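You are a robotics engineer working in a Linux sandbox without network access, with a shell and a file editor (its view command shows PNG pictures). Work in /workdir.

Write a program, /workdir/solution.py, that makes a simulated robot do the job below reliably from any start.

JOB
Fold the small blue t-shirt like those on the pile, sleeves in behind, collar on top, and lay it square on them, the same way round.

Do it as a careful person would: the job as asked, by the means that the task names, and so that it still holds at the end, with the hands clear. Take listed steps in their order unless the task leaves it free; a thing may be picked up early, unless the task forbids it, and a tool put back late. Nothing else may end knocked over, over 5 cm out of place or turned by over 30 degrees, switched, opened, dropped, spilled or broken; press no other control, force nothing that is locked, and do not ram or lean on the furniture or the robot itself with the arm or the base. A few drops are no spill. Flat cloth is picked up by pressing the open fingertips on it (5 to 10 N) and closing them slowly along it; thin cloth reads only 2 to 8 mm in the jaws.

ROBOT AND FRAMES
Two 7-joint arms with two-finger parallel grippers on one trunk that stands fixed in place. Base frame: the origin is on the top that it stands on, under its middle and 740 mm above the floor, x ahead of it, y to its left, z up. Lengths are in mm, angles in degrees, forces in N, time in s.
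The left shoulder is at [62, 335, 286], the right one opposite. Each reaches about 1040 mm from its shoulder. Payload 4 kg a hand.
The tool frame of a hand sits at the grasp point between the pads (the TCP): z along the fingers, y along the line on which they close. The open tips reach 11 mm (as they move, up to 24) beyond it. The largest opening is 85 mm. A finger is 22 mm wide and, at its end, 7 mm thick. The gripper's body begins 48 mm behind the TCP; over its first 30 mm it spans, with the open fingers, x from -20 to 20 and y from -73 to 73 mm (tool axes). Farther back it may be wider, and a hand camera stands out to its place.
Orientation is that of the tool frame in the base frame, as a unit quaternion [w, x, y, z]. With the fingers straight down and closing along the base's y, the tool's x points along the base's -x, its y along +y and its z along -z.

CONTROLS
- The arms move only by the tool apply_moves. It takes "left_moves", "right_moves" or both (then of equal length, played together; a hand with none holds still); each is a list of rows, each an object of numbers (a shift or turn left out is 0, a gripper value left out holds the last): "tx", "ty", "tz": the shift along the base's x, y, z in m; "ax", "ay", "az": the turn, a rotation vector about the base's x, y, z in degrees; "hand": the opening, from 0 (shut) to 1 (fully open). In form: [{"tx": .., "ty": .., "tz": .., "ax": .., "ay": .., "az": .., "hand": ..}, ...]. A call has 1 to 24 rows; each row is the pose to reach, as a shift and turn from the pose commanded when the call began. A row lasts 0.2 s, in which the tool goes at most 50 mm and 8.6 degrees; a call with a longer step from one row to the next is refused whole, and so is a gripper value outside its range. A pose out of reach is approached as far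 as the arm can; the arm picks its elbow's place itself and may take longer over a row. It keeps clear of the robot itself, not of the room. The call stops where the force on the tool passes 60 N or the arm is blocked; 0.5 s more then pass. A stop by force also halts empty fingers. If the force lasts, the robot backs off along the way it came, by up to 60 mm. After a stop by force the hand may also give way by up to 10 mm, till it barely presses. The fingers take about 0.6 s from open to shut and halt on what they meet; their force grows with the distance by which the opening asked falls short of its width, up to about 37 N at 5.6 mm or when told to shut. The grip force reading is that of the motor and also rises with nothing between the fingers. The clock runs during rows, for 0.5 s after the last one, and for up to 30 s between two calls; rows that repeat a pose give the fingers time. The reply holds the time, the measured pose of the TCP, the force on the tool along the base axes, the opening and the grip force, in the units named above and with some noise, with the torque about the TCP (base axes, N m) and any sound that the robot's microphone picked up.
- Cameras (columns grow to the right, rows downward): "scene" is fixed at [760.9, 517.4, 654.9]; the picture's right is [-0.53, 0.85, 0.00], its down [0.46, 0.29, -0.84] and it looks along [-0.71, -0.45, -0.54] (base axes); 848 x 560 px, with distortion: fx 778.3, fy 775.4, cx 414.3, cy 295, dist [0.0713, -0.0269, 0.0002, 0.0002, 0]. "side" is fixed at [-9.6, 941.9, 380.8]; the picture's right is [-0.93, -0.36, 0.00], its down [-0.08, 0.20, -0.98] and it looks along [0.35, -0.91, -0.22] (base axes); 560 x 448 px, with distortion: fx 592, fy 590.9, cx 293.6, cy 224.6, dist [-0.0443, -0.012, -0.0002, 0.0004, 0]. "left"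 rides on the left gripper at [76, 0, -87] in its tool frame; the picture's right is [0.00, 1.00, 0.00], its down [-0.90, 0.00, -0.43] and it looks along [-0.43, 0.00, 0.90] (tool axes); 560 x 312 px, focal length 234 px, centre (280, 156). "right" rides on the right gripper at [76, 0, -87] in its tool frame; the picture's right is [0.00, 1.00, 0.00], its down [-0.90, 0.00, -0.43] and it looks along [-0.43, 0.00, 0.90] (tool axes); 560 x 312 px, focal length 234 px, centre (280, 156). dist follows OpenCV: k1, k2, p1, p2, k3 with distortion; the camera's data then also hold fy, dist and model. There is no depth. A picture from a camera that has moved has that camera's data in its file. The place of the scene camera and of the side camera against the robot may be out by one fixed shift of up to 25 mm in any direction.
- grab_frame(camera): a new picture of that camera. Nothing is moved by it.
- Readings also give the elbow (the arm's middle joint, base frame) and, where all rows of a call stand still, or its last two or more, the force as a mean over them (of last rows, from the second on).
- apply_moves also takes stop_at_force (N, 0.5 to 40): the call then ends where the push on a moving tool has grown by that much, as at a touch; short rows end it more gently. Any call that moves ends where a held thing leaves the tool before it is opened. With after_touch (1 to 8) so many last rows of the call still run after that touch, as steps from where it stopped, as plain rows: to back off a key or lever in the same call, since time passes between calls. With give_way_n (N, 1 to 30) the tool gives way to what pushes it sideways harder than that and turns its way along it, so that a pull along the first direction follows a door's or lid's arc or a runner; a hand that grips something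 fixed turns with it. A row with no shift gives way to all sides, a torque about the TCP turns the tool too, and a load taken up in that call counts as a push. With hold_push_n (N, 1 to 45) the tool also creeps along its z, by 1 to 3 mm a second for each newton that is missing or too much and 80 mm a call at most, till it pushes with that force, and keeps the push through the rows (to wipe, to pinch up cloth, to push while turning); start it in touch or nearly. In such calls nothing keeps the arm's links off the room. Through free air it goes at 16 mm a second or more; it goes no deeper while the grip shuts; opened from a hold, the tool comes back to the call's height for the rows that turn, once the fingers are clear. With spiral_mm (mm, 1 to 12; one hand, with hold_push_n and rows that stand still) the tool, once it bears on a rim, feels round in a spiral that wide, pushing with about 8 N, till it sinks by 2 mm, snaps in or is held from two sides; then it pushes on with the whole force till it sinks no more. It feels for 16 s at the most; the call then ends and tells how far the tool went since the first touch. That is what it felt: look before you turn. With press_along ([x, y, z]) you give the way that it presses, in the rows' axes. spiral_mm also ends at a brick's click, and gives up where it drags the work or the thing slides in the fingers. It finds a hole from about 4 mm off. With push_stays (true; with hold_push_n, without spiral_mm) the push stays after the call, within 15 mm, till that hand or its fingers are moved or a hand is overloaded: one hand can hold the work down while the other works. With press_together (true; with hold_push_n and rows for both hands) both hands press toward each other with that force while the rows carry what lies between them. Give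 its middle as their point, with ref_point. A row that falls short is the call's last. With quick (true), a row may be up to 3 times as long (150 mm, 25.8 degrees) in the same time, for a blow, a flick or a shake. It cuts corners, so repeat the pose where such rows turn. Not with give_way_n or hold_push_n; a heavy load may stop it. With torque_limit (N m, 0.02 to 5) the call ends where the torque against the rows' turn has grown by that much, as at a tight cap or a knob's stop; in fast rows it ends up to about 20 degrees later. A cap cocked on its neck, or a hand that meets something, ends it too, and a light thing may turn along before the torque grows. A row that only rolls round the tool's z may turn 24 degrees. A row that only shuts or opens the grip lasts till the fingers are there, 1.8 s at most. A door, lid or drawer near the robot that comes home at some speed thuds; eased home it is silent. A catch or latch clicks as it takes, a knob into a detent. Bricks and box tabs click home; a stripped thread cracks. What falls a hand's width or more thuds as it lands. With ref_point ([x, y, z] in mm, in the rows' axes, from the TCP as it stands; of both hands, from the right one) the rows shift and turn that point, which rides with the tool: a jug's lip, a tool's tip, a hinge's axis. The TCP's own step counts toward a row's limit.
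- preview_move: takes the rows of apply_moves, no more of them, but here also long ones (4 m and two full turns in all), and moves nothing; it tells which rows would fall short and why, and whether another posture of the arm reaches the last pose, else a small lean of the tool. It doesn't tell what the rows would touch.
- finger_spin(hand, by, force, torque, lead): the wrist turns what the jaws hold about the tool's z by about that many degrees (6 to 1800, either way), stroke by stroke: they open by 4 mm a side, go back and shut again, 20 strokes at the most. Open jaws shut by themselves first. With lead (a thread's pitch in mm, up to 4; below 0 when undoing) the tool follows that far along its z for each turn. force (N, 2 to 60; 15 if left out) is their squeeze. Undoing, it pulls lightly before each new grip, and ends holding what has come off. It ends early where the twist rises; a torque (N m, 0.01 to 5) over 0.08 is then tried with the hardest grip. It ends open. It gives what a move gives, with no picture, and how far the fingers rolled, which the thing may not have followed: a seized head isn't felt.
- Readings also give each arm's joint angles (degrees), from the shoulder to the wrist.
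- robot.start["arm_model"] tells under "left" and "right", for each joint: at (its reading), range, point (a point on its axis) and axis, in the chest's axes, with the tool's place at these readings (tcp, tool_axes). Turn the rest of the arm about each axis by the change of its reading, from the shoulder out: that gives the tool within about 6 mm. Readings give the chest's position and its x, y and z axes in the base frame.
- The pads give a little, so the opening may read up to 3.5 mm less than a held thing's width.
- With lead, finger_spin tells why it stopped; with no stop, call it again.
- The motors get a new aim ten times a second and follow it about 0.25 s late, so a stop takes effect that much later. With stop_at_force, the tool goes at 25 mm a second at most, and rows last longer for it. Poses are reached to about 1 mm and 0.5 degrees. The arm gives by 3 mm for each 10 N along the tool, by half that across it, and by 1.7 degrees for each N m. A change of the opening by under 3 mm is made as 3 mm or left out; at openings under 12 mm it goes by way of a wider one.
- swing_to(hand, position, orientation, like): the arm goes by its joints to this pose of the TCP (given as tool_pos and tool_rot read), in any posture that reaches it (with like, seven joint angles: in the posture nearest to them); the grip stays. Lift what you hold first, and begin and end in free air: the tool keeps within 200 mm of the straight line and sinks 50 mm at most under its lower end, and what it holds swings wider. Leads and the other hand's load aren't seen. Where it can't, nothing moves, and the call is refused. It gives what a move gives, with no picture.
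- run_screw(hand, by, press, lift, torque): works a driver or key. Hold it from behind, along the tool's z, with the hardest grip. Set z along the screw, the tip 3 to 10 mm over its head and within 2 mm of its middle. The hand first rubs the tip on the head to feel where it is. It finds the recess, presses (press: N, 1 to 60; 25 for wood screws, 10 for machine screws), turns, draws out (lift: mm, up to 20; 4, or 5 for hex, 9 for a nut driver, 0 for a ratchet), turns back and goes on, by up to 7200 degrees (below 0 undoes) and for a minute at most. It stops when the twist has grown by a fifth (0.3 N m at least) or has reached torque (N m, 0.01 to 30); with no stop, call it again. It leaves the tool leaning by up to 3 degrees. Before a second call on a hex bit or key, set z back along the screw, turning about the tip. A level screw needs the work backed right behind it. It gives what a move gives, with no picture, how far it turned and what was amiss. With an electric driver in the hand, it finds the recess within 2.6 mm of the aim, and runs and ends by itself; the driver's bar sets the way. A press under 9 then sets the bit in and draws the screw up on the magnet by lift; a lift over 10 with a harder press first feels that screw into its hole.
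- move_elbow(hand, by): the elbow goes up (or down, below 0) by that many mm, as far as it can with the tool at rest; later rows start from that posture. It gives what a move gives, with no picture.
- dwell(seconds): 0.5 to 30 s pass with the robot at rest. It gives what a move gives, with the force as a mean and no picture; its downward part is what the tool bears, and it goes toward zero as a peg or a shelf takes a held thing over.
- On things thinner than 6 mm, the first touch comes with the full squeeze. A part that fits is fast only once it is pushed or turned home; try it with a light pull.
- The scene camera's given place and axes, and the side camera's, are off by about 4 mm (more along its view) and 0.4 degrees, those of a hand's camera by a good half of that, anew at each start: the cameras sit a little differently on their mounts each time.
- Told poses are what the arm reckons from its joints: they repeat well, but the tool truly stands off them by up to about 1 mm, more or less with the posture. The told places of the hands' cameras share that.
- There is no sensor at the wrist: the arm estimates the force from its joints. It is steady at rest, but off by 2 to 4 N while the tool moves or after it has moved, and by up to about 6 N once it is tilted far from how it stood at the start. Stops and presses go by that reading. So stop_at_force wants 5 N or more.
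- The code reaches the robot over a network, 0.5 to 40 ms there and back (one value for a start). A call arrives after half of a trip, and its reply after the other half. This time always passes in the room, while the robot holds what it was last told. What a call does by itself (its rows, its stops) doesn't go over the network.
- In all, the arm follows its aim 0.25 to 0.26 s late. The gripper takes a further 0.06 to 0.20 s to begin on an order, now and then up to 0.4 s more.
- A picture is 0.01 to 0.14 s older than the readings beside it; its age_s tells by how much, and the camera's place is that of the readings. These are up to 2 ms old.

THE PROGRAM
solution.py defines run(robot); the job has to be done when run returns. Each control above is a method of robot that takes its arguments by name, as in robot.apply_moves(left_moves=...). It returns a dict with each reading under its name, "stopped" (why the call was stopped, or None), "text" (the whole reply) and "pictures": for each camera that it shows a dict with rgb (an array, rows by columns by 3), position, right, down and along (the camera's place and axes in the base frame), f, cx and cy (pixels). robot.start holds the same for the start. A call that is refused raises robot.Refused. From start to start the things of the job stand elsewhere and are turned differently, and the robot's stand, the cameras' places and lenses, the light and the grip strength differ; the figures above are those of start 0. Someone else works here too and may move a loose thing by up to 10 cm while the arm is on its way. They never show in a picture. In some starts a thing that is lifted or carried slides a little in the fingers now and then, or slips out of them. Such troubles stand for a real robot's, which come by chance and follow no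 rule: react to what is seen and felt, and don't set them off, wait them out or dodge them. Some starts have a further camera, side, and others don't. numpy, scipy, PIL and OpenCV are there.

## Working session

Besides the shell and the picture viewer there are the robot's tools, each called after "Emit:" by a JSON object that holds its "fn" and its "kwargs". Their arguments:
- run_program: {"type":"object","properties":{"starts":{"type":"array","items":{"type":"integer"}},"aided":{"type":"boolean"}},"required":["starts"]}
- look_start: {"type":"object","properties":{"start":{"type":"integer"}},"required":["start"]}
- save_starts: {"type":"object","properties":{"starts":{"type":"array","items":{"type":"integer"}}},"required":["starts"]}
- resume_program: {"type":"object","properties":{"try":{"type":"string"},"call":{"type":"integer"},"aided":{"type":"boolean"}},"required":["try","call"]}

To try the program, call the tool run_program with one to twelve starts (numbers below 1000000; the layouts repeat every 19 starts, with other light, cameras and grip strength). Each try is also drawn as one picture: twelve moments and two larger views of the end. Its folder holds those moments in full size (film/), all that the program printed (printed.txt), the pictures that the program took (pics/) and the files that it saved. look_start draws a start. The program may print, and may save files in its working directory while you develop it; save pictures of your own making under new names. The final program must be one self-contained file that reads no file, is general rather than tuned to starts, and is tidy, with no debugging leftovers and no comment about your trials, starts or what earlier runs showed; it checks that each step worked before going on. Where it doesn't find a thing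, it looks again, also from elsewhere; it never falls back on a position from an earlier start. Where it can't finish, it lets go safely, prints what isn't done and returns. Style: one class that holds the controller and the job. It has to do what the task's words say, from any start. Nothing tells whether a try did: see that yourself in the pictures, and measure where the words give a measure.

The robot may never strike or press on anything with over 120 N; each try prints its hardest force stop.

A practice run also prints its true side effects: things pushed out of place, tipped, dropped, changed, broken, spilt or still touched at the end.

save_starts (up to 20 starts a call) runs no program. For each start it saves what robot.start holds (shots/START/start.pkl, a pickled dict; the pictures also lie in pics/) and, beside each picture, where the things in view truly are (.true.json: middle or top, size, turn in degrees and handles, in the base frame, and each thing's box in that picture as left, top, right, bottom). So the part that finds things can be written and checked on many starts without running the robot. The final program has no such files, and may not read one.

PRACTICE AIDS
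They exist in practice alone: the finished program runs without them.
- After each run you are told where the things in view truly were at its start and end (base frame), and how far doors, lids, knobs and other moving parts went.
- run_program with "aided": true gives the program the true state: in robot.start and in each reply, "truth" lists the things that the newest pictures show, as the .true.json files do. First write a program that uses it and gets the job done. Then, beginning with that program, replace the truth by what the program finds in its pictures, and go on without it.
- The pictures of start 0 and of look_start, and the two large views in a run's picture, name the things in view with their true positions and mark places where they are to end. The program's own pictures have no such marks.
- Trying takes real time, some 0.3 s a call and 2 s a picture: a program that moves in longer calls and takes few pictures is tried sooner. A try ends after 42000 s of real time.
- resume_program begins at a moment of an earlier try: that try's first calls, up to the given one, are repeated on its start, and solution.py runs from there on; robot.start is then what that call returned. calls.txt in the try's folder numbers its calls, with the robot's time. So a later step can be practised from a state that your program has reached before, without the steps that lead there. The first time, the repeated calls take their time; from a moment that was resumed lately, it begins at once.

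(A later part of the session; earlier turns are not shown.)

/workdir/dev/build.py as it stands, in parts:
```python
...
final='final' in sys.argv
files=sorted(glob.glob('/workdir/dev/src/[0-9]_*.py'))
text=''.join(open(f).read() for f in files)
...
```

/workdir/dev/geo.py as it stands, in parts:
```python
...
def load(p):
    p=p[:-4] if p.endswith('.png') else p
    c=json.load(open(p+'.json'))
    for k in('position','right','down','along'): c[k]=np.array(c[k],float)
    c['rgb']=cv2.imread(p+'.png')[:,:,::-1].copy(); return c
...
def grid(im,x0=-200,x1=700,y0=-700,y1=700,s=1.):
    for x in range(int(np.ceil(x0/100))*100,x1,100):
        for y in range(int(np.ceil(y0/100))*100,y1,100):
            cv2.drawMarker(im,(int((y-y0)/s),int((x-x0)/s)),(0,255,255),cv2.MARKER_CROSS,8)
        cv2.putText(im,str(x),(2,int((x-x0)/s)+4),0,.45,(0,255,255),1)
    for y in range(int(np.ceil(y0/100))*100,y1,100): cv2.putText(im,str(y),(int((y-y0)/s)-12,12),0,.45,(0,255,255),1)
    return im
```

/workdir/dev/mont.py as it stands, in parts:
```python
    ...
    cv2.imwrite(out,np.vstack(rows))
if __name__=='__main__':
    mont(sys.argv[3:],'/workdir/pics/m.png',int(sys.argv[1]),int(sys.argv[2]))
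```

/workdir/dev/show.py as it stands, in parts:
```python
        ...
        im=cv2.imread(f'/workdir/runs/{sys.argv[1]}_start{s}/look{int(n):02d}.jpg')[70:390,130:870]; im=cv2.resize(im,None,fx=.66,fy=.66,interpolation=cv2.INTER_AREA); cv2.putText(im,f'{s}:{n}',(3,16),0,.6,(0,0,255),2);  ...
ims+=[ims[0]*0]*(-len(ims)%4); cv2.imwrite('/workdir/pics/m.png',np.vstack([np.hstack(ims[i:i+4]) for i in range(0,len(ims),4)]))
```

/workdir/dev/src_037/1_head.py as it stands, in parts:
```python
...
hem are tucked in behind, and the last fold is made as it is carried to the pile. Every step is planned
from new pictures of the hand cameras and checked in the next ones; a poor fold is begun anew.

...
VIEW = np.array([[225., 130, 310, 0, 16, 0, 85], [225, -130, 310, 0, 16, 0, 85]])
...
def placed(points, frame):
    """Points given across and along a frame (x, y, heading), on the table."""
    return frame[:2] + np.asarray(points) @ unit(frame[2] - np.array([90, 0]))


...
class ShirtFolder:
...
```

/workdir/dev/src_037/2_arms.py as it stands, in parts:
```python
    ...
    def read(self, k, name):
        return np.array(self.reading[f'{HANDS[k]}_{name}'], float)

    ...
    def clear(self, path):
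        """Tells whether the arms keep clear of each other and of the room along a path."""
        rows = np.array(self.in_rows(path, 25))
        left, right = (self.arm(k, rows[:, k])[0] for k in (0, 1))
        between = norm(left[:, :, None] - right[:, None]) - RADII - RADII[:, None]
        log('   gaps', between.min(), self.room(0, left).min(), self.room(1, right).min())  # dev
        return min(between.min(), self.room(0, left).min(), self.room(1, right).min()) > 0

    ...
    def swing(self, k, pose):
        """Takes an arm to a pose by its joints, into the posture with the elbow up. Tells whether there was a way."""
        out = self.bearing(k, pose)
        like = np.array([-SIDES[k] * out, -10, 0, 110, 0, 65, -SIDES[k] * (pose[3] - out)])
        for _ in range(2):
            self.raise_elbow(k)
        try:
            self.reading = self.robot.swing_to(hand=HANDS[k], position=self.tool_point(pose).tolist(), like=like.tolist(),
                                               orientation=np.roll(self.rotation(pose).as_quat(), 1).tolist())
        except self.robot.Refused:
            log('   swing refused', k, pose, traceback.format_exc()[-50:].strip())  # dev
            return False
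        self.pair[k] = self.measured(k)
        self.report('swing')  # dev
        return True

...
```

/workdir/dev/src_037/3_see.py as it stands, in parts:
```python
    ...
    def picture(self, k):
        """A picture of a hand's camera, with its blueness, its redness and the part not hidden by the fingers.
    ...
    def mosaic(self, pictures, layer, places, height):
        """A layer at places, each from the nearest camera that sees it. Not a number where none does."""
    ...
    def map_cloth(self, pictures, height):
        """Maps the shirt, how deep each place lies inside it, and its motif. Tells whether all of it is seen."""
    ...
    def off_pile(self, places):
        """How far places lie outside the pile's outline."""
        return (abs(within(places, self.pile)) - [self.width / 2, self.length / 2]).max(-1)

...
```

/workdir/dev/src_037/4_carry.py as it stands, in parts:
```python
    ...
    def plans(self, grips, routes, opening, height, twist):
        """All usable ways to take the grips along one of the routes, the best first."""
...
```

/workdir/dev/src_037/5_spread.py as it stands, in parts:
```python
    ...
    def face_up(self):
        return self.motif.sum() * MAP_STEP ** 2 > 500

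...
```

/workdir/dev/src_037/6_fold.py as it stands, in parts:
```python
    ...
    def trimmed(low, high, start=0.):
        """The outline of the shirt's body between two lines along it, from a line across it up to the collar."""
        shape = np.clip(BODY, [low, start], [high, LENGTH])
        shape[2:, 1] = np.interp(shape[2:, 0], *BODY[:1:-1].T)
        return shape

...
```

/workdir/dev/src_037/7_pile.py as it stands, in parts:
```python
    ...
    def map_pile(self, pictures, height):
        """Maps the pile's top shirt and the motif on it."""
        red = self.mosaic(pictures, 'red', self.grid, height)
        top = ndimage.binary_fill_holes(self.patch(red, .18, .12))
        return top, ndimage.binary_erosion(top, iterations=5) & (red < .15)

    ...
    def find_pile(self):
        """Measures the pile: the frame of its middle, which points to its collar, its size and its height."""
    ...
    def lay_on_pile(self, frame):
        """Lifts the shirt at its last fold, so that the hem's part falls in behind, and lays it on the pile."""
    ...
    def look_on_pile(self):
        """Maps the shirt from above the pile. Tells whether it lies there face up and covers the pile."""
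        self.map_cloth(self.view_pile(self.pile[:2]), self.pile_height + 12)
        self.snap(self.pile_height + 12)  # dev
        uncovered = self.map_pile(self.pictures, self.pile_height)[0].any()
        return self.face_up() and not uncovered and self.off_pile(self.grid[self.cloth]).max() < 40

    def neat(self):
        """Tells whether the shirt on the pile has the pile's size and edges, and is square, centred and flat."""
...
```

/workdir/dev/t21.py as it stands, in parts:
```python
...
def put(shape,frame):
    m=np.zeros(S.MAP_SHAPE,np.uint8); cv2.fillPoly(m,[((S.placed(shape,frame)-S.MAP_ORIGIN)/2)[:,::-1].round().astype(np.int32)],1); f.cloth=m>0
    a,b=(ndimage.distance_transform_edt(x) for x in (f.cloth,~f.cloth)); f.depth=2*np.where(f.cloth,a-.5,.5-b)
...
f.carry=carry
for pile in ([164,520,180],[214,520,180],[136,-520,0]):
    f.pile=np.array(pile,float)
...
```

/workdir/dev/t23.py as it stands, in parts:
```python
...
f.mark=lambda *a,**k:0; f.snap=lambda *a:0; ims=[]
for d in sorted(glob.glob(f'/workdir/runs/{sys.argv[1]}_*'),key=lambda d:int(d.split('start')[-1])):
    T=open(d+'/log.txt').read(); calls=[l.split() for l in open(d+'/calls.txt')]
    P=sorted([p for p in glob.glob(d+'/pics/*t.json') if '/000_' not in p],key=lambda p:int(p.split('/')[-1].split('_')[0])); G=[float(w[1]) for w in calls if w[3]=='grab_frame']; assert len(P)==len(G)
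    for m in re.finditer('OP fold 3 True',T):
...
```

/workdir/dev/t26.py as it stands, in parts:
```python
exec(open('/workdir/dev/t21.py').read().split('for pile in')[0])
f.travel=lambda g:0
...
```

Emit:
{"fn": "run_program", "kwargs": {"starts": [140,141,143,145,147,149,150,151,152,153,154,157], "aided": false}}

```text
start 140: the program ran to its end; ended at 398 s after 186 calls; force stops 0; side effects: none; picture: runs/037_start140/film.png
truly, at the start (base frame, mm): small blue t-shirt middle [202.0, 132.0, 26.0], its own corners (two of the hem, then the upper outer ends) [[185.0, 141.0, 1.0], [212.0, 79.0, 1.0], [230.0, 41.0, 5.0], [144.0, 212.0, 1.0]], the middle of its top edge [189.0, 18.0, 1.0], 24% lying open; folded old t-shirt middle [214.0, 520.0, 31.0], turned 91.0 degrees; folded old t-shirt middle [214.0, 528.0, 10.0], turned 89.0 degrees
truly, at the end (base frame, mm): small blue t-shirt middle [243.0, 527.0, 57.0], its own corners (two of the hem, then the upper outer ends) [[285.0, 500.0, 66.0], [282.0, 575.0, 72.0], [232.0, 598.0, 66.0], [162.0, 542.0, 43.0]], the middle of its top edge [111.0, 524.0, 43.0], 28% lying open

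start 141: the program ran to its end; ended at 393 s after 182 calls; force stops 0; side effects: none; picture: runs/037_start141/film.png
truly, at the start (base frame, mm): small blue t-shirt middle [259.0, 125.0, 26.0], its own corners (two of the hem, then the upper outer ends) [[241.0, 130.0, 1.0], [281.0, 76.0, 1.0], [306.0, 43.0, 5.0], [186.0, 191.0, 1.0]], the middle of its top edge [272.0, 11.0, 1.0], 24% lying open; folded old t-shirt middle [164.0, 520.0, 31.0], turned 91.0 degrees; folded old t-shirt middle [165.0, 528.0, 10.0], turned 89.0 degrees
truly, at the end (base frame, mm): small blue t-shirt middle [194.0, 529.0, 57.0], its own corners (two of the hem, then the upper outer ends) [[186.0, 458.0, 59.0], [223.0, 563.0, 72.0], [147.0, 585.0, 59.0], [132.0, 550.0, 47.0]], the middle of its top edge [57.0, 533.0, 43.0], 27% lying open

start 143: the program ran to its end; ended at 407 s after 203 calls; force stops 0; side effects: none; picture: runs/037_start143/film.png
truly, at the start (base frame, mm): small blue t-shirt middle [206.0, 120.0, 26.0], its own corners (two of the hem, then the upper outer ends) [[190.0, 131.0, 1.0], [211.0, 67.0, 1.0], [225.0, 27.0, 5.0], [157.0, 206.0, 1.0]], the middle of its top edge [183.0, 8.0, 1.0], 23% lying open; folded old t-shirt middle [164.0, 520.0, 31.0], turned 91.0 degrees; folded old t-shirt middle [164.0, 528.0, 10.0], turned 89.0 degrees
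truly, at the end (base frame, mm): small blue t-shirt middle [201.0, 526.0, 57.0], its own corners (two of the hem, then the upper outer ends) [[230.0, 490.0, 71.0], [236.0, 557.0, 70.0], [128.0, 568.0, 57.0], [136.0, 550.0, 58.0]], the middle of its top edge [64.0, 521.0, 43.0], 27% lying open

start 145: the program ran to its end; ended at 972 s after 477 calls; force stops 0; side effects: none; picture: runs/037_start145/film.png
truly, at the start (base frame, mm): small blue t-shirt middle [249.0, 219.0, 26.0], its own corners (two of the hem, then the upper outer ends) [[231.0, 225.0, 1.0], [267.0, 169.0, 1.0], [291.0, 134.0, 5.0], [180.0, 289.0, 1.0]], the middle of its top edge [254.0, 104.0, 1.0], 24% lying open; folded old t-shirt middle [164.0, 520.0, 31.0], turned 91.0 degrees; folded old t-shirt middle [164.0, 528.0, 10.0], turned 89.0 degrees
truly, at the end (base frame, mm): small blue t-shirt middle [195.0, 523.0, 57.0], its own corners (two of the hem, then the upper outer ends) [[209.0, 474.0, 67.0], [244.0, 601.0, 71.0], [128.0, 553.0, 61.0], [130.0, 533.0, 46.0]], the middle of its top edge [62.0, 517.0, 43.0], 28% lying open
The fold did not come out neatly: beginning again.

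start 147: the program ran to its end; ended at 1289 s after 633 calls; force stops 0; side effects: none; picture: runs/037_start147/film.png
truly, at the start (base frame, mm): small blue t-shirt middle [144.0, -153.0, 26.0], its own corners (two of the hem, then the upper outer ends) [[159.0, -165.0, 1.0], [142.0, -100.0, 1.0], [130.0, -59.0, 5.0], [188.0, -242.0, 1.0]], the middle of its top edge [174.0, -42.0, 1.0], 24% lying open; folded old t-shirt middle [136.0, -520.0, 31.0], turned -89.0 degrees; folded old t-shirt middle [135.0, -528.0, 10.0], turned -91.0 degrees
truly, at the end (base frame, mm): small blue t-shirt middle [110.0, -525.0, 58.0], its own corners (two of the hem, then the upper outer ends) [[71.0, -498.0, 70.0], [84.0, -558.0, 69.0], [179.0, -591.0, 58.0], [200.0, -543.0, 53.0]], the middle of its top edge [248.0, -507.0, 44.0], 28% lying open
The fold did not come out neatly: beginning again.

start 149: the program ran to its end; ended at 823 s after 400 calls; force stops 0; side effects: none; picture: runs/037_start149/film.png
truly, at the start (base frame, mm): small blue t-shirt middle [300.0, 199.0, 26.0], its own corners (two of the hem, then the upper outer ends) [[283.0, 206.0, 1.0], [313.0, 147.0, 1.0], [332.0, 109.0, 5.0], [239.0, 276.0, 1.0]], the middle of its top edge [293.0, 84.0, 1.0], 24% lying open; folded old t-shirt middle [214.0, 520.0, 31.0], turned 91.0 degrees; folded old t-shirt middle [214.0, 528.0, 10.0], turned 89.0 degrees
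truly, at the end (base frame, mm): small blue t-shirt middle [253.0, 530.0, 57.0], its own corners (two of the hem, then the upper outer ends) [[259.0, 484.0, 58.0], [274.0, 575.0, 65.0], [216.0, 585.0, 63.0], [178.0, 554.0, 46.0]], the middle of its top edge [116.0, 532.0, 43.0], 27% lying open
The fold did not come out neatly: beginning again.

start 150: the program ran to its end; ended at 2250 s after 1094 calls; force stops 0; side effects: none; picture: runs/037_start150/film.png
truly, at the start (base frame, mm): small blue t-shirt middle [254.0, 179.0, 26.0], its own corners (two of the hem, then the upper outer ends) [[236.0, 185.0, 1.0], [273.0, 129.0, 1.0], [296.0, 94.0, 5.0], [184.0, 249.0, 1.0]], the middle of its top edge [260.0, 64.0, 1.0], 24% lying open; folded old t-shirt middle [164.0, 520.0, 31.0], turned 91.0 degrees; folded old t-shirt middle [164.0, 528.0, 10.0], turned 89.0 degrees
truly, at the end (base frame, mm): small blue t-shirt middle [201.0, 524.0, 57.0], its own corners (two of the hem, then the upper outer ends) [[238.0, 504.0, 65.0], [259.0, 596.0, 66.0], [122.0, 568.0, 59.0], [131.0, 537.0, 54.0]], the middle of its top edge [74.0, 502.0, 48.0], 27% lying open
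The fold did not come out neatly: beginning again.
The fold did not come out neatly: beginning again.
The fold did not come out neatly: beginning again.
Not done: the shirt lies on the pile, but not neatly.

start 151: the program ran to its end; ended at 871 s after 416 calls; force stops 0; side effects: none; picture: runs/037_start151/film.png
truly, at the start (base frame, mm): small blue t-shirt middle [255.0, 110.0, 26.0], its own corners (two of the hem, then the upper outer ends) [[240.0, 122.0, 1.0], [252.0, 56.0, 1.0], [260.0, 15.0, 5.0], [218.0, 201.0, 1.0]], the middle of its top edge [215.0, 2.0, 1.0], 24% lying open; folded old t-shirt middle [164.0, 520.0, 31.0], turned 91.0 degrees; folded old t-shirt middle [164.0, 528.0, 10.0], turned 89.0 degrees
truly, at the end (base frame, mm): small blue t-shirt middle [203.0, 521.0, 57.0], its own corners (two of the hem, then the upper outer ends) [[231.0, 490.0, 69.0], [245.0, 574.0, 69.0], [137.0, 494.0, 43.0], [136.0, 530.0, 50.0]], the middle of its top edge [66.0, 536.0, 43.0], 28% lying open

start 152: the program ran to its end; ended at 576 s after 274 calls; force stops 0; side effects: none; picture: runs/037_start152/film.png
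truly, at the start (base frame, mm): small blue t-shirt middle [222.0, 213.0, 26.0], its own corners (two of the hem, then the upper outer ends) [[206.0, 223.0, 1.0], [229.0, 160.0, 1.0], [244.0, 121.0, 5.0], [170.0, 297.0, 1.0]], the middle of its top edge [202.0, 100.0, 1.0], 24% lying open; folded old t-shirt middle [164.0, 520.0, 31.0], turned 91.0 degrees; folded old t-shirt middle [165.0, 528.0, 10.0], turned 89.0 degrees
truly, at the end (base frame, mm): small blue t-shirt middle [204.0, 532.0, 57.0], its own corners (two of the hem, then the upper outer ends) [[229.0, 490.0, 68.0], [233.0, 560.0, 62.0], [130.0, 575.0, 50.0], [143.0, 564.0, 51.0]], the middle of its top edge [78.0, 513.0, 43.0], 26% lying open

start 153: the program ran to its end; ended at 2574 s after 1254 calls; force stops 0; side effects: none; picture: runs/037_start153/film.png
truly, at the start (base frame, mm): small blue t-shirt middle [170.0, 176.0, 26.0], its own corners (two of the hem, then the upper outer ends) [[151.0, 180.0, 1.0], [193.0, 128.0, 1.0], [220.0, 95.0, 5.0], [94.0, 239.0, 1.0]], the middle of its top edge [186.0, 62.0, 1.0], 24% lying open; folded old t-shirt middle [164.0, 520.0, 31.0], turned 91.0 degrees; folded old t-shirt middle [165.0, 528.0, 10.0], turned 89.0 degrees
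truly, at the end (base frame, mm): small blue t-shirt middle [199.0, 524.0, 56.0], its own corners (two of the hem, then the upper outer ends) [[255.0, 482.0, 66.0], [234.0, 577.0, 67.0], [154.0, 576.0, 61.0], [107.0, 535.0, 43.0]], the middle of its top edge [66.0, 512.0, 43.0], 28% lying open
The fold did not come out neatly: beginning again.
The fold did not come out neatly: beginning again.
The fold did not come out neatly: beginning again.

start 154: the program ran to its end; ended at 2002 s after 974 calls; force stops 0; side effects: none; picture: runs/037_start154/film.png
truly, at the start (base frame, mm): small blue t-shirt middle [-19.0, -183.0, 26.0], its own corners (two of the hem, then the upper outer ends) [[0.0, -183.0, 1.0], [-53.0, -142.0, 1.0], [-87.0, -117.0, 5.0], [70.0, -226.0, 1.0]], the middle of its top edge [-63.0, -77.0, 1.0], 24% lying open
truly, at the end (base frame, mm): small blue t-shirt middle [13.0, -535.0, 56.0], its own corners (two of the hem, then the upper outer ends) [[-18.0, -505.0, 72.0], [-5.0, -620.0, 80.0], [89.0, -529.0, 44.0], [46.0, -512.0, 43.0]], the middle of its top edge [145.0, -501.0, 43.0], 28% lying open
The fold did not come out neatly: beginning again.
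The fold did not come out neatly: beginning again.

start 157: the program ran to its end; ended at 935 s after 456 calls; force stops 0; side effects: none; picture: runs/037_start157/film.png
truly, at the start (base frame, mm): small blue t-shirt middle [124.0, -164.0, 26.0], its own corners (two of the hem, then the upper outer ends) [[139.0, -176.0, 1.0], [122.0, -111.0, 1.0], [110.0, -70.0, 5.0], [168.0, -253.0, 1.0]], the middle of its top edge [154.0, -54.0, 1.0], 24% lying open; folded old t-shirt middle [136.0, -520.0, 31.0], turned -89.0 degrees
truly, at the end (base frame, mm): small blue t-shirt middle [111.0, -532.0, 56.0], its own corners (two of the hem, then the upper outer ends) [[77.0, -489.0, 69.0], [80.0, -564.0, 68.0], [185.0, -568.0, 57.0], [198.0, -543.0, 44.0]], the middle of its top edge [247.0, -523.0, 43.0], 28% lying open
The fold did not come out neatly: beginning again.
```

```bash
cd /workdir/dev; ls ../runs/037_start140 ../runs/037_start140/film; head -3 ../runs/037_start140/calls.txt | cut -c1-200; cat > t27.py <<'E'
"""final builds: replays the pile views of a run: every packet laid, rectified, with neat()'s numbers. t27.py run [last]"""
import subprocess,sys,importlib.util,glob,json,cv2,numpy as np
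src=''.join(open(f).read() for f in sorted(glob.glob('/workdir/dev/src/[0-9]_*.py')))
open('/tmp/devsol.py','w').write('\n'.join(l for l in src.split('\n') if '#> ' not in l)); sys.path.insert(0,'/tmp'); import devsol as S
out=[]; S.log=lambda *a:out.append(' '.join(str(np.round(x).astype(int).tolist() if not isinstance(x,str) else x) for x in a))
f=S.ShirtFolder.__new__(S.ShirtFolder); f.grid=np.stack(np.indices(S.MAP_SHAPE),-1)*S.MAP_STEP+S.MAP_ORIGIN; f.pair=S.VIEW.copy(); f.mark=lambda *a,**k:0; f.snap=lambda *a:0
class R:
    def grab_frame(s,camera): return {'pictures':{camera:s.p}}
f.robot=R(); f.casts=np.ones((2,3),np.float32)
def pic(j):
    p={k:np.array(v) if isinstance(v,list) else v for k,v in json.load(open(j)).items()}; p['rgb']=cv2.imread(j[:-4]+'png')[...,::-1]; f.robot.p=p; return f.picture(0)
def rect(ps,frame,h,name):
    g=S.placed(np.stack(np.meshgrid(np.arange(-135,135,.75),np.arange(140,-140,-.75)),-1),frame)
    ps=[dict(p,**{str(c):p['rgb'][...,c].astype(np.float32) for c in range(3)}) for p in ps]
    im=np.ascontiguousarray(np.nan_to_num(np.stack([f.mosaic(ps,str(c),g,h) for c in (2,1,0)],-1)).astype(np.uint8)); cv2.putText(im,name,(3,16),0,.6,(0,0,255),2)
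    cv2.rectangle(im,(int((135-94.5)/.75),int((140-114.5)/.75)),(int((135+94.5)/.75),int((140+114.5)/.75)),(0,255,0),1); return im
if __name__=='__main__':
  ims=[]
  for d in sorted(glob.glob(f'/workdir/runs/{sys.argv[1]}_*'),key=lambda d:int(d.split('start')[-1])):
    n=d.split('start')[-1]; P=sorted([p for p in glob.glob(d+'/pics/*t.json') if '/000_' not in p],key=lambda p:int(p.split('/')[-1].split('_')[0]))
    pos=np.array([json.load(open(p))['position'] for p in P]); f.pile=None; found=[]; seen=0
    for i in range(1,len(P)):
        if abs(pos[i,2]-458)<8 and abs(pos[i-1,2]-458)<8 and abs(abs(pos[i,1]-pos[i-1,1])-120)<6 and abs(pos[i,1])>400:
            ps=[pic(P[i-1]),pic(P[i])]; f.view_pile=lambda m:ps; mid=np.array([pos[i,0]-48,(pos[i,1]+pos[i-1,1])/2])
            f.map_cloth(ps,55)
            if f.pile is None or not f.cloth.any() or (f.off_pile(f.grid[f.cloth])<0).mean()<.5:
                f.pile_sightings=lambda:[mid]
                try: f.find_pile(); seen=0
                except RuntimeError: pass
                continue
            seen+=1
            if seen<=2:
                ok=f.look_on_pile(); neat=f.face_up() and f.neat(); r=(rect(ps,f.pile,f.pile_height+16,n+(' ok' if ok and neat else ' X')),f'{n} {ok} {neat} {out[-1][7:]}')
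                if seen==2 and was: found[-1]=r
                elif seen==1: found.append(r); was=ok
    for im,t in found[-1 if len(sys.argv)>2 else 0:]: ims.append(im); print(t)
  c=6 if len(ims)<19 else 8
  ims+=[ims[0]*0]*(-len(ims)%c); cv2.imwrite('/workdir/pics/m.png',cv2.resize(np.vstack([np.hstack(ims[i:i+c]) for i in range(0,len(ims),c)]),None,fx=5.4/c,fy=5.4/c,interpolation=cv2.INTER_AREA))
E
python3 t27.py 037
```

```text
../runs/037_start140:
calls.txt
film
film.png
pics
printed.txt
solution.py

../runs/037_start140/film:
00_0s.png
01_26s.png
02_48s.png
03_70s.png
04_97s.png
05_128s.png
06_170s.png
07_207s.png
08_248s.png
09_293s.png
10_347s.png
11_398s.png
1 10.5 s swing_to
2 13.1 s apply_moves
3 13.8 s apply_moves
140 True True [4, 5] 0 size [12, -6] beyond [10, -1, 3, -5] misfit [-14, 7] bulge 11 motif [6, -41] thick 30
141 True True [7, 3] -3 size [7, -4] beyond [9, -1, -2, -3] misfit [-13, 2] bulge 11 motif [-4, -43] thick 33
143 True True [3, -3] 2 size [2, 2] beyond [1, -4, 1, 5] misfit [-16, 3] bulge 12 motif [2, -37] thick 39
145 True False [8, 5] 1 size [11, -2] beyond [14, -1, -3, -1] misfit [-16, 8] bulge 7 motif [-3, -44] thick 41
145 True True [4, 0] -1 size [11, 0] beyond [10, 0, 1, 1] misfit [-12, 7] bulge 7 motif [-5, -40] thick 40
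147 True True [-8, 3] 3 size [-18, 7] beyond [-17, 5, 0, 2] misfit [-19, 3] bulge 5 motif [-3, -39] thick 36
147 True True [0, -1] 0 size [3, 10] beyond [-1, 1, 4, 9] misfit [-12, 8] bulge 11 motif [0, -34] thick 25
149 True False [10, -1] 0 size [-20, -15] beyond [1, -11, -21, -3] misfit [-17, -4] bulge 3 motif [1, -42] thick 48
149 True True [7, -2] 1 size [-5, -3] beyond [4, -6, -9, 3] misfit [-13, 2] bulge 7 motif [7, -40] thick 35
150 True False [-11, -20] 1 size [7, -10] beyond [-8, -26, 15, 16] misfit [-16, 4] bulge 5 motif [1, -39] thick 31
150 True False [-2, -24] -2 size [7, -6] beyond [2, -28, 5, 22] misfit [-14, 2] bulge 9 motif [-6, -38] thick 39
150 True False [1, -24] 0 size [-4, -4] beyond [1, -27, -5, 23] misfit [-13, 5] bulge 7 motif [-7, -35] thick 37
151 True True [0, -5] 2 size [14, 0] beyond [4, -7, 10, 7] misfit [-10, 7] bulge 13 motif [7, -42] thick 32
152 True True [9, -7] -1 size [4, -11] beyond [11, -16, -7, 5] misfit [-17, 3] bulge 8 motif [0, -43] thick 42
153 True False [9, 10] -4 size [20, 3] beyond [15, 9, 5, -5] misfit [-12, 10] bulge 18 motif [5, -39] thick 44
153 True False [12, 8] -1 size [14, 2] beyond [22, 5, -7, -3] misfit [-13, 10] bulge 10 motif [-6, -34] thick 47
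153 True False [2, 13] 1 size [13, 5] beyond [8, 15, 5, -10] misfit [-13, 8] bulge 12 motif [-6, -37] thick 33
153 True True [-2, -3] 2 size [9, -2] beyond [-1, -5, 11, 3] misfit [-13, 8] bulge 11 motif [4, -36] thick 38
154 True False [0, 18] 0 size [6, 14] beyond [-3, 19, 9, -4] misfit [-16, 14] bulge 22 motif [5, -50] thick -7
154 True False [11, 13] -7 size [20, 5] beyond [19, 12, 0, -7] misfit [-11, 14] bulge 18 motif [0, -51] thick 47
154 True True [5, -3] 1 size [9, 4] beyond [12, -2, -3, 6] misfit [-15, 7] bulge 9 motif [-10, -39] thick -31
157 True False [1, 12] 4 size [-1, 9] beyond [1, 17, -2, -8] misfit [-14, 14] bulge 9 motif [-4, -44] thick 47
157 True True [10, -1] -1 size [-3, 11] beyond [9, 5, -11, 6] misfit [-12, 8] bulge 4 motif [6, -39] thick 33
```

View /workdir/pics/m.png

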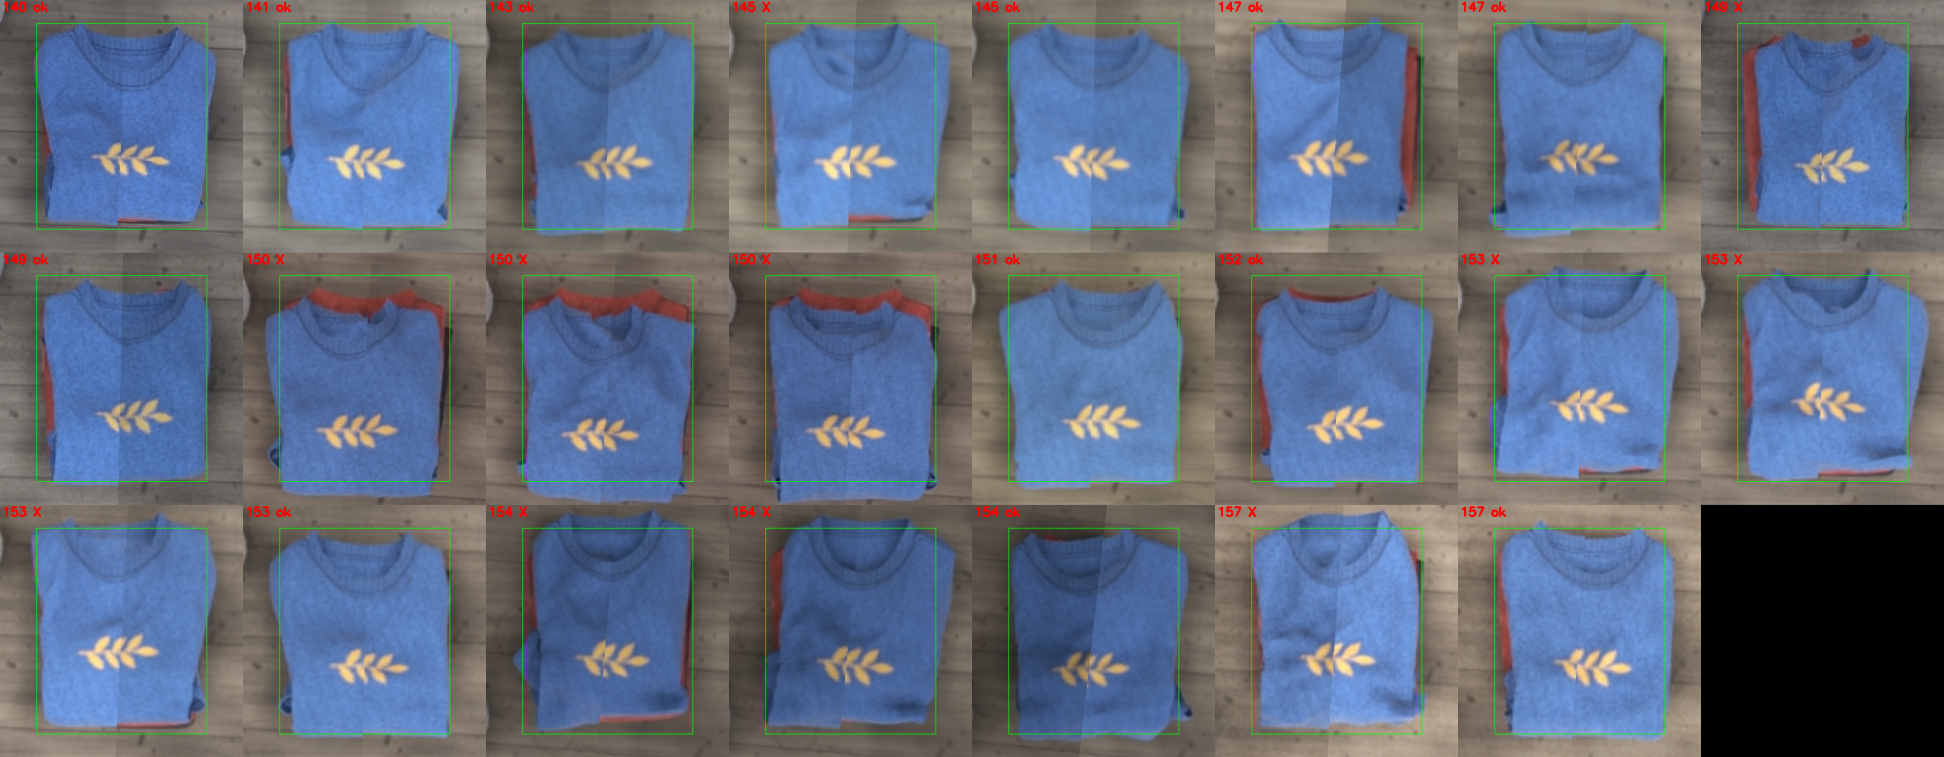

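```bash
cd /workdir/dev; python3 - <<'E'
s=open('t27.py').read()
s=s.replace("f.pile=None; found=[]; seen=0","f.pile=None; found=[]; seen=0; used=-1")
s=s.replace("        if abs(pos[i,2]-458)<8 and","        if i-1>used and abs(pos[i,2]-458)<8 and")
s=s.replace("            ps=[pic(P[i-1]),pic(P[i])];","            used=i; ps=[pic(P[i-1]),pic(P[i])];")
s=s.replace("f'{n} {ok} {neat} {out[-1][7:]}'","f'{n} {ok and neat} pile {f.pile.round().astype(int).tolist()} h{f.pile_height} {out[-1][7:]}'")
open('t27.py','w').write(s)
E
python3 t27.py 037 | sed 's/beyond/b/; s/misfit/mf/'
```

```text
140 True pile [213, 520, 182] h43 [3, 3] -2 size [12, -5] b [10, -1, 3, -4] mf [-17, 7] bulge 11 motif [5, -39] thick 39
141 True pile [167, 518, -179] h41 [7, 2] -3 size [7, -2] b [9, -1, -2, -1] mf [-14, 2] bulge 11 motif [-5, -42] thick 40
143 True pile [165, 520, 182] h45 [3, -4] 1 size [2, 2] b [1, -4, 1, 5] mf [-18, 3] bulge 12 motif [2, -36] thick 40
145 False pile [169, 524, 182] h44 [8, 4] 0 size [12, -1] b [15, 0, -3, -1] mf [-15, 7] bulge 7 motif [-5, -43] thick 45
145 True pile [168, 524, 181] h43 [3, -2] -2 size [11, 3] b [10, 0, 1, 3] mf [-11, 7] bulge 7 motif [-6, -37] thick 38
147 False pile [196, -513, 4] h42 [-9, 2] 2 size [-19, 7] b [-19, 6, 0, 2] mf [-19, 3] bulge 5 motif [-3, -37] thick 44
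147 True pile [196, -513, 5] h41 [0, -1] 0 size [3, 12] b [-1, 3, 4, 9] mf [-13, 8] bulge 11 motif [-2, -32] thick 30
149 False pile [218, 523, 181] h41 [11, -3] -1 size [-19, -13] b [2, -11, -21, -1] mf [-16, -3] bulge 5 motif [0, -42] thick 48
149 True pile [218, 523, 181] h43 [7, -4] 0 size [-4, -2] b [5, -6, -9, 3] mf [-14, 3] bulge 7 motif [7, -38] thick 38
150 False pile [153, 519, 184] h41 [-11, -19] 1 size [7, -11] b [-8, -26, 15, 15] mf [-15, 4] bulge 6 motif [-1, -38] thick 40
150 False pile [154, 518, 184] h41 [-1, -24] -4 size [9, -3] b [4, -28, 5, 25] mf [-14, 4] bulge 9 motif [-6, -38] thick 40
150 False pile [154, 518, 183] h41 [1, -23] 1 size [-3, -4] b [1, -27, -5, 23] mf [-14, 4] bulge 7 motif [-9, -34] thick 42
151 True pile [167, 519, 181] h43 [0, -6] 2 size [14, 0] b [4, -7, 10, 7] mf [-11, 8] bulge 13 motif [5, -40] thick 39
152 True pile [165, 520, 182] h40 [8, -8] -1 size [2, -11] b [10, -15, -7, 5] mf [-17, 3] bulge 6 motif [0, -43] thick 46
153 False pile [166, 519, 181] h46 [9, 8] -6 size [21, 4] b [16, 9, 5, -5] mf [-13, 9] bulge 18 motif [5, -38] thick 50
153 False pile [165, 519, 182] h45 [12, 6] -2 size [15, 3] b [22, 6, -7, -3] mf [-12, 9] bulge 9 motif [-7, -29] thick 48
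153 False pile [165, 520, 182] h44 [2, 12] 0 size [14, 6] b [9, 15, 5, -9] mf [-14, 7] bulge 13 motif [-6, -35] thick 36
153 True pile [166, 519, 181] h45 [-1, -5] 1 size [11, 0] b [0, -5, 11, 5] mf [-14, 9] bulge 11 motif [4, -34] thick 36
154 False pile [190, -508, 5] h40 [2, 17] 0 size [9, 16] b [0, 21, 9, -4] mf [-14, 13] bulge 22 motif [4, -47] thick 46
154 False pile [190, -509, 5] h40 [11, 10] -8 size [20, 7] b [19, 12, 0, -5] mf [-11, 13] bulge 18 motif [0, -48] thick 46
154 True pile [190, -510, 6] h40 [5, -4] 1 size [10, 12] b [13, 0, -3, 12] mf [-21, 9] bulge 8 motif [-12, -36] thick 35
157 False pile [194, -520, 4] h41 [0, 12] 4 size [-3, 13] b [0, 19, -2, -6] mf [-15, 14] bulge 9 motif [-5, -43] thick 51
157 True pile [194, -521, 3] h39 [9, -1] -2 size [-4, 11] b [7, 5, -11, 6] mf [-14, 7] bulge 4 motif [5, -36] thick 36
```

View /workdir/pics/m.png

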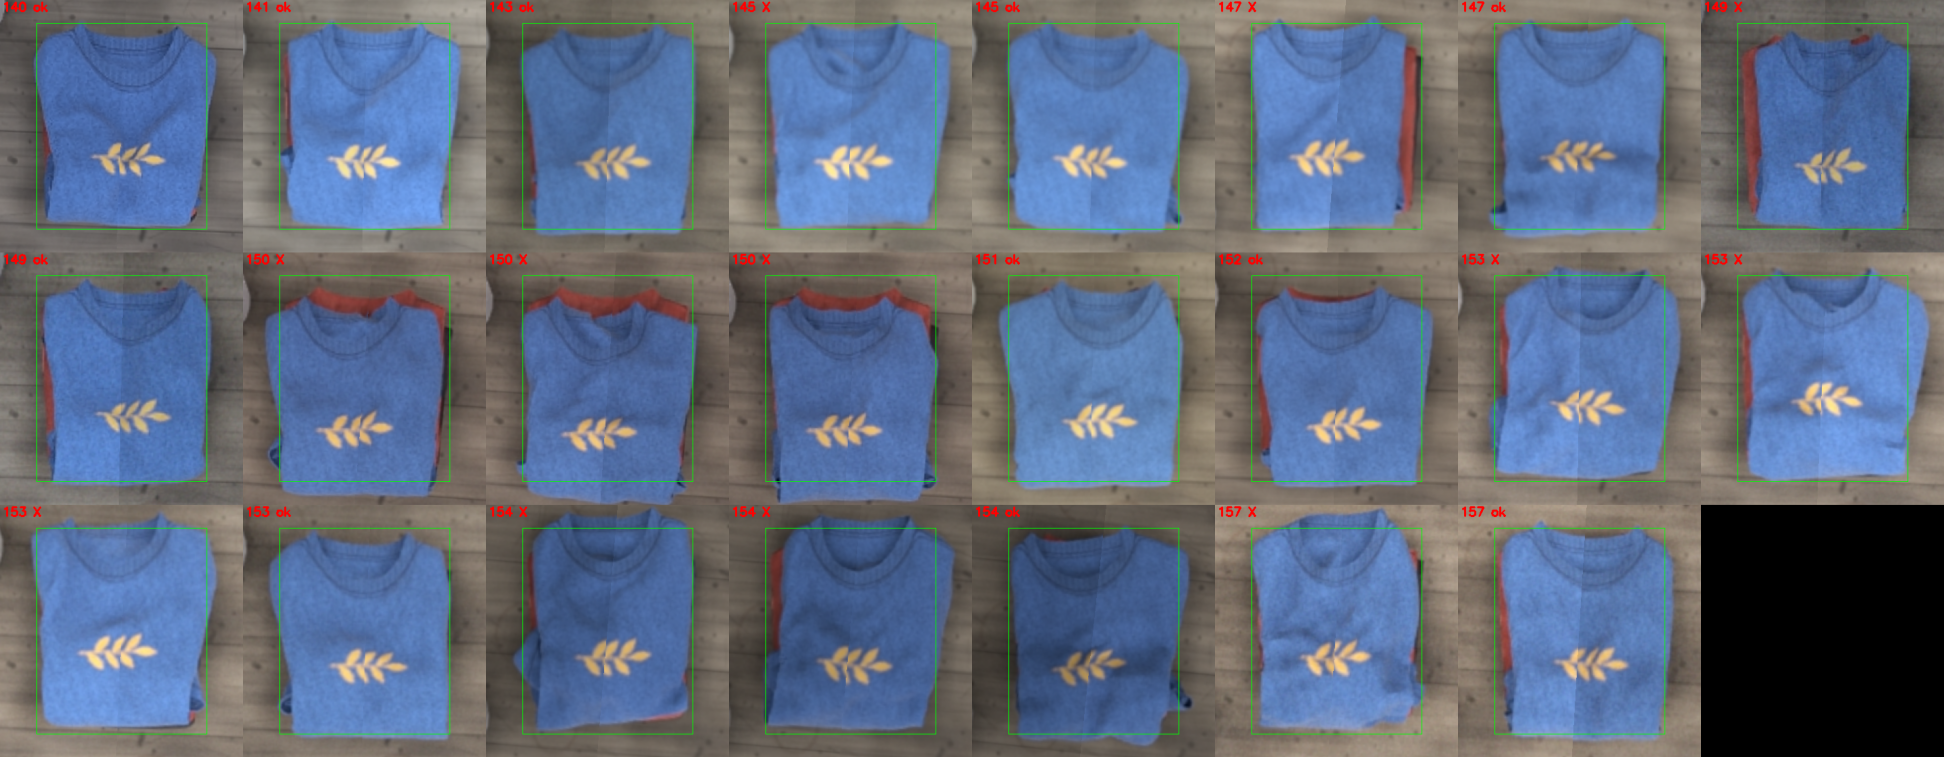

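```bash
cd /workdir/dev; cat > t28.py <<'E'
from t27 import *
d='/workdir/runs/037_start150'; P=sorted([p for p in glob.glob(d+'/pics/*t.json') if '/000_' not in p],key=lambda p:int(p.split('/')[-1].split('_')[0]))
pos=np.array([json.load(open(p))['position'] for p in P]); ims=[]; last=None
for i,p in enumerate(P[:130]):
    if 'left' in p and pos[i,2]>400:
        q=pic(p); top=f.map_pile([q],36)[0]; 
        if top.any():
            g=f.grid[top]; s=(int(np.percentile(g[g[:,1]<450][:,0],1)),int(np.percentile(g[g[:,1]<450][:,0],99)),int(np.percentile(g[:,1],.5))); print(p.split('/')[-1][:-10],pos[i,:2].round().astype(int).tolist(),s,end='; ')
E
python3 t28.py | cut -c1-1500; echo; cat > t29.py <<'E'
exec(open('/workdir/dev/t21.py').read().split('for pile in')[0])
f.travel=lambda g:0
def carry(grips,routes,stroke=36,opening=36,height=0,stride=0,twist=0.):
    out=[]
    for short,route in routes[:5]:
        p=f.plans(grips,[(0,route)],opening,height,twist)[:1]
        if p: f.pair=p[0][2].copy()
        out.append((short,round(float(p[0][0])),int(f.clear(p[0][3]))) if p else None)
    return out
f.carry=carry
for pile in ([169,520,182],[164,520,182],[160,520,182],[154,518,184],[164,505,178],[185,-510,5],[190,-520,1]):
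    f.pile=np.array(pile,float); fr=np.array([285.,-220,90]); put(f.trimmed(-78,78,138),fr); print(pile,f.lay_on_pile(fr))
E
python3 t29.py
```

```text
005 [296, 500] (76, 266, 430); 009 [219, 460] (76, 264, 430); 011 [220, 579] (76, 264, 430); 017 [267, 129] (78, 272, 426); 040 [267, 132] (78, 272, 426); 059 [267, 130] (78, 270, 426); 074 [267, 131] (78, 272, 426); 090 [266, 132] (78, 270, 426); 109 [268, 132] (78, 272, 426); 127 [267, 129] (78, 272, 426); 152 [268, 131] (78, 272, 426); 173 [267, 129] (78, 272, 426); 193 [267, 130] (78, 272, 428); 212 [267, 131] (78, 270, 426); 227 [268, 130] (78, 272, 426); 239 [267, 132] (76, 270, 426); 253 [266, 131] (78, 272, 426); 277 [266, 130] (78, 270, 426); 295 [267, 131] (78, 270, 426); 308 [268, 130] (78, 270, 426); 321 [266, 131] (78, 272, 426); 332 [267, 131] (78, 270, 426); 352 [267, 129] (78, 272, 426); 358 [213, 459] (76, 265, 430); 360 [213, 580] (76, 263, 430); 376 [215, 460] (74, 194, 428); 378 [215, 579] (75, 190, 430); 385 [267, 130] (78, 214, 426); 388 [269, 130] (76, 212, 424); 393 [373, 361] (76, 192, 428); 397 [215, 459] (74, 195, 428); 399 [216, 580] (75, 188, 430); 418 [268, 130] (64, 260, 422); 431 [266, 131] (65, 260, 424); 454 [267, 129] (64, 260, 424); 469 [268, 131] (65, 260, 423); 483 [267, 130] (65, 260, 422); 499 [267, 129] (64, 258, 424); 510 [266, 130] (65, 260, 424); 523 [266, 129] (64, 258, 423); 536 [267, 130] (65, 258, 424); 547 [267, 130] (65, 260, 424); 

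[169, 520, 182] [(0, 13, 1), (5, 12, 1), (10, 11, 1), (16, 10, 1), (24, 9, 1)]
[164, 520, 182] [(0, 14, 1), (5, 13, 1), (10, 12, 1), (16, 11, 1), (24, 10, 1)]
[160, 520, 182] [(0, 35, 1), (5, 15, 1), (10, 13, 1), (16, 12, 1), (24, 10, 1)]
[154, 518, 184] [None, (5, 48, 1), (10, 26, 1), (16, 15, 1), (24, 13, 1)]
[164, 505, 178] [None, (5, 42, 1), (10, 22, 1), (16, 15, 1), (24, 13, 1)]
[185, -510, 5] [(0, 6, 1), (5, 6, 1), (10, 6, 1), (16, 5, 1), (24, 5, 1)]
[190, -520, 1] [(0, 6, 1), (5, 6, 1), (10, 6, 1), (16, 6, 1), (24, 6, 1)]
```

```bash
cd /workdir/runs/037_start150; sed -n '358,420p' calls.txt | awk '{printf "%s:%s:%s ", $1,$2,substr($4,1,7)} END {print ""}'; python3 - <<'E'
import cv2,glob,numpy as np
P=[p for p in sorted(glob.glob('pics/*t.png'),key=lambda p:int(p.split('/')[-1].split('_')[0])) if 330<int(p.split('/')[-1].split('_')[0])<421]
ims=[]
for p in P:
    im=cv2.resize(cv2.imread(p),None,fx=.68,fy=.68); cv2.putText(im,p[5:-4],(3,16),0,.6,(0,0,255),2); ims.append(im)
ims+=[ims[0]*0]*(-len(ims)%5); cv2.imwrite('/workdir/pics/m.png',np.vstack([np.hstack(ims[i:i+5]) for i in range(0,len(ims),5)]))
E
```

```text
358:743.8:apply_m 359:745.3:apply_m 360:746.1:apply_m 361:748.3:move_el 362:749.9:swing_t 363:750.6:apply_m 364:750.6:grab_fr 365:750.6:grab_fr 366:756.3:apply_m 367:759.3:swing_t 368:760.0:apply_m 369:760.0:preview 370:760.0:grab_fr 371:763.3:apply_m 372:765.1:move_el 373:765.9:move_el 374:773.1:swing_t 375:773.8:apply_m 376:773.8:grab_fr 377:773.8:grab_fr 378:780.0:swing_t 379:784.1:apply_m 380:788.7:swing_t 381:789.5:apply_m 382:789.6:preview 383:789.6:grab_fr 384:791.1:apply_m 385:792.2:apply_m 386:797.5:apply_m 387:799.8:apply_m 388:801.4:apply_m 389:803.4:apply_m 390:804.5:apply_m 391:805.7:move_el 392:807.1:apply_m 393:808.9:move_el 394:809.7:move_el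 395:816.9:swing_t 396:817.6:apply_m 397:817.6:grab_fr 398:817.7:grab_fr 399:821.2:move_el 400:824.7:apply_m 401:826.1:apply_m 402:826.1:preview 403:826.1:grab_fr 404:826.1:grab_fr 405:828.2:apply_m 406:829.0:apply_m 407:835.4:apply_m 408:839.2:apply_m 409:840.8:apply_m 410:848.0:swing_t 411:850.6:apply_m 412:850.6:grab_fr 413:850.6:grab_fr 414:857.3:apply_m 415:857.3:preview 416:857.3:grab_fr 417:857.3:grab_fr 418:859.4:apply_m 419:860.9:apply_m 420:867.3:apply_m 
```

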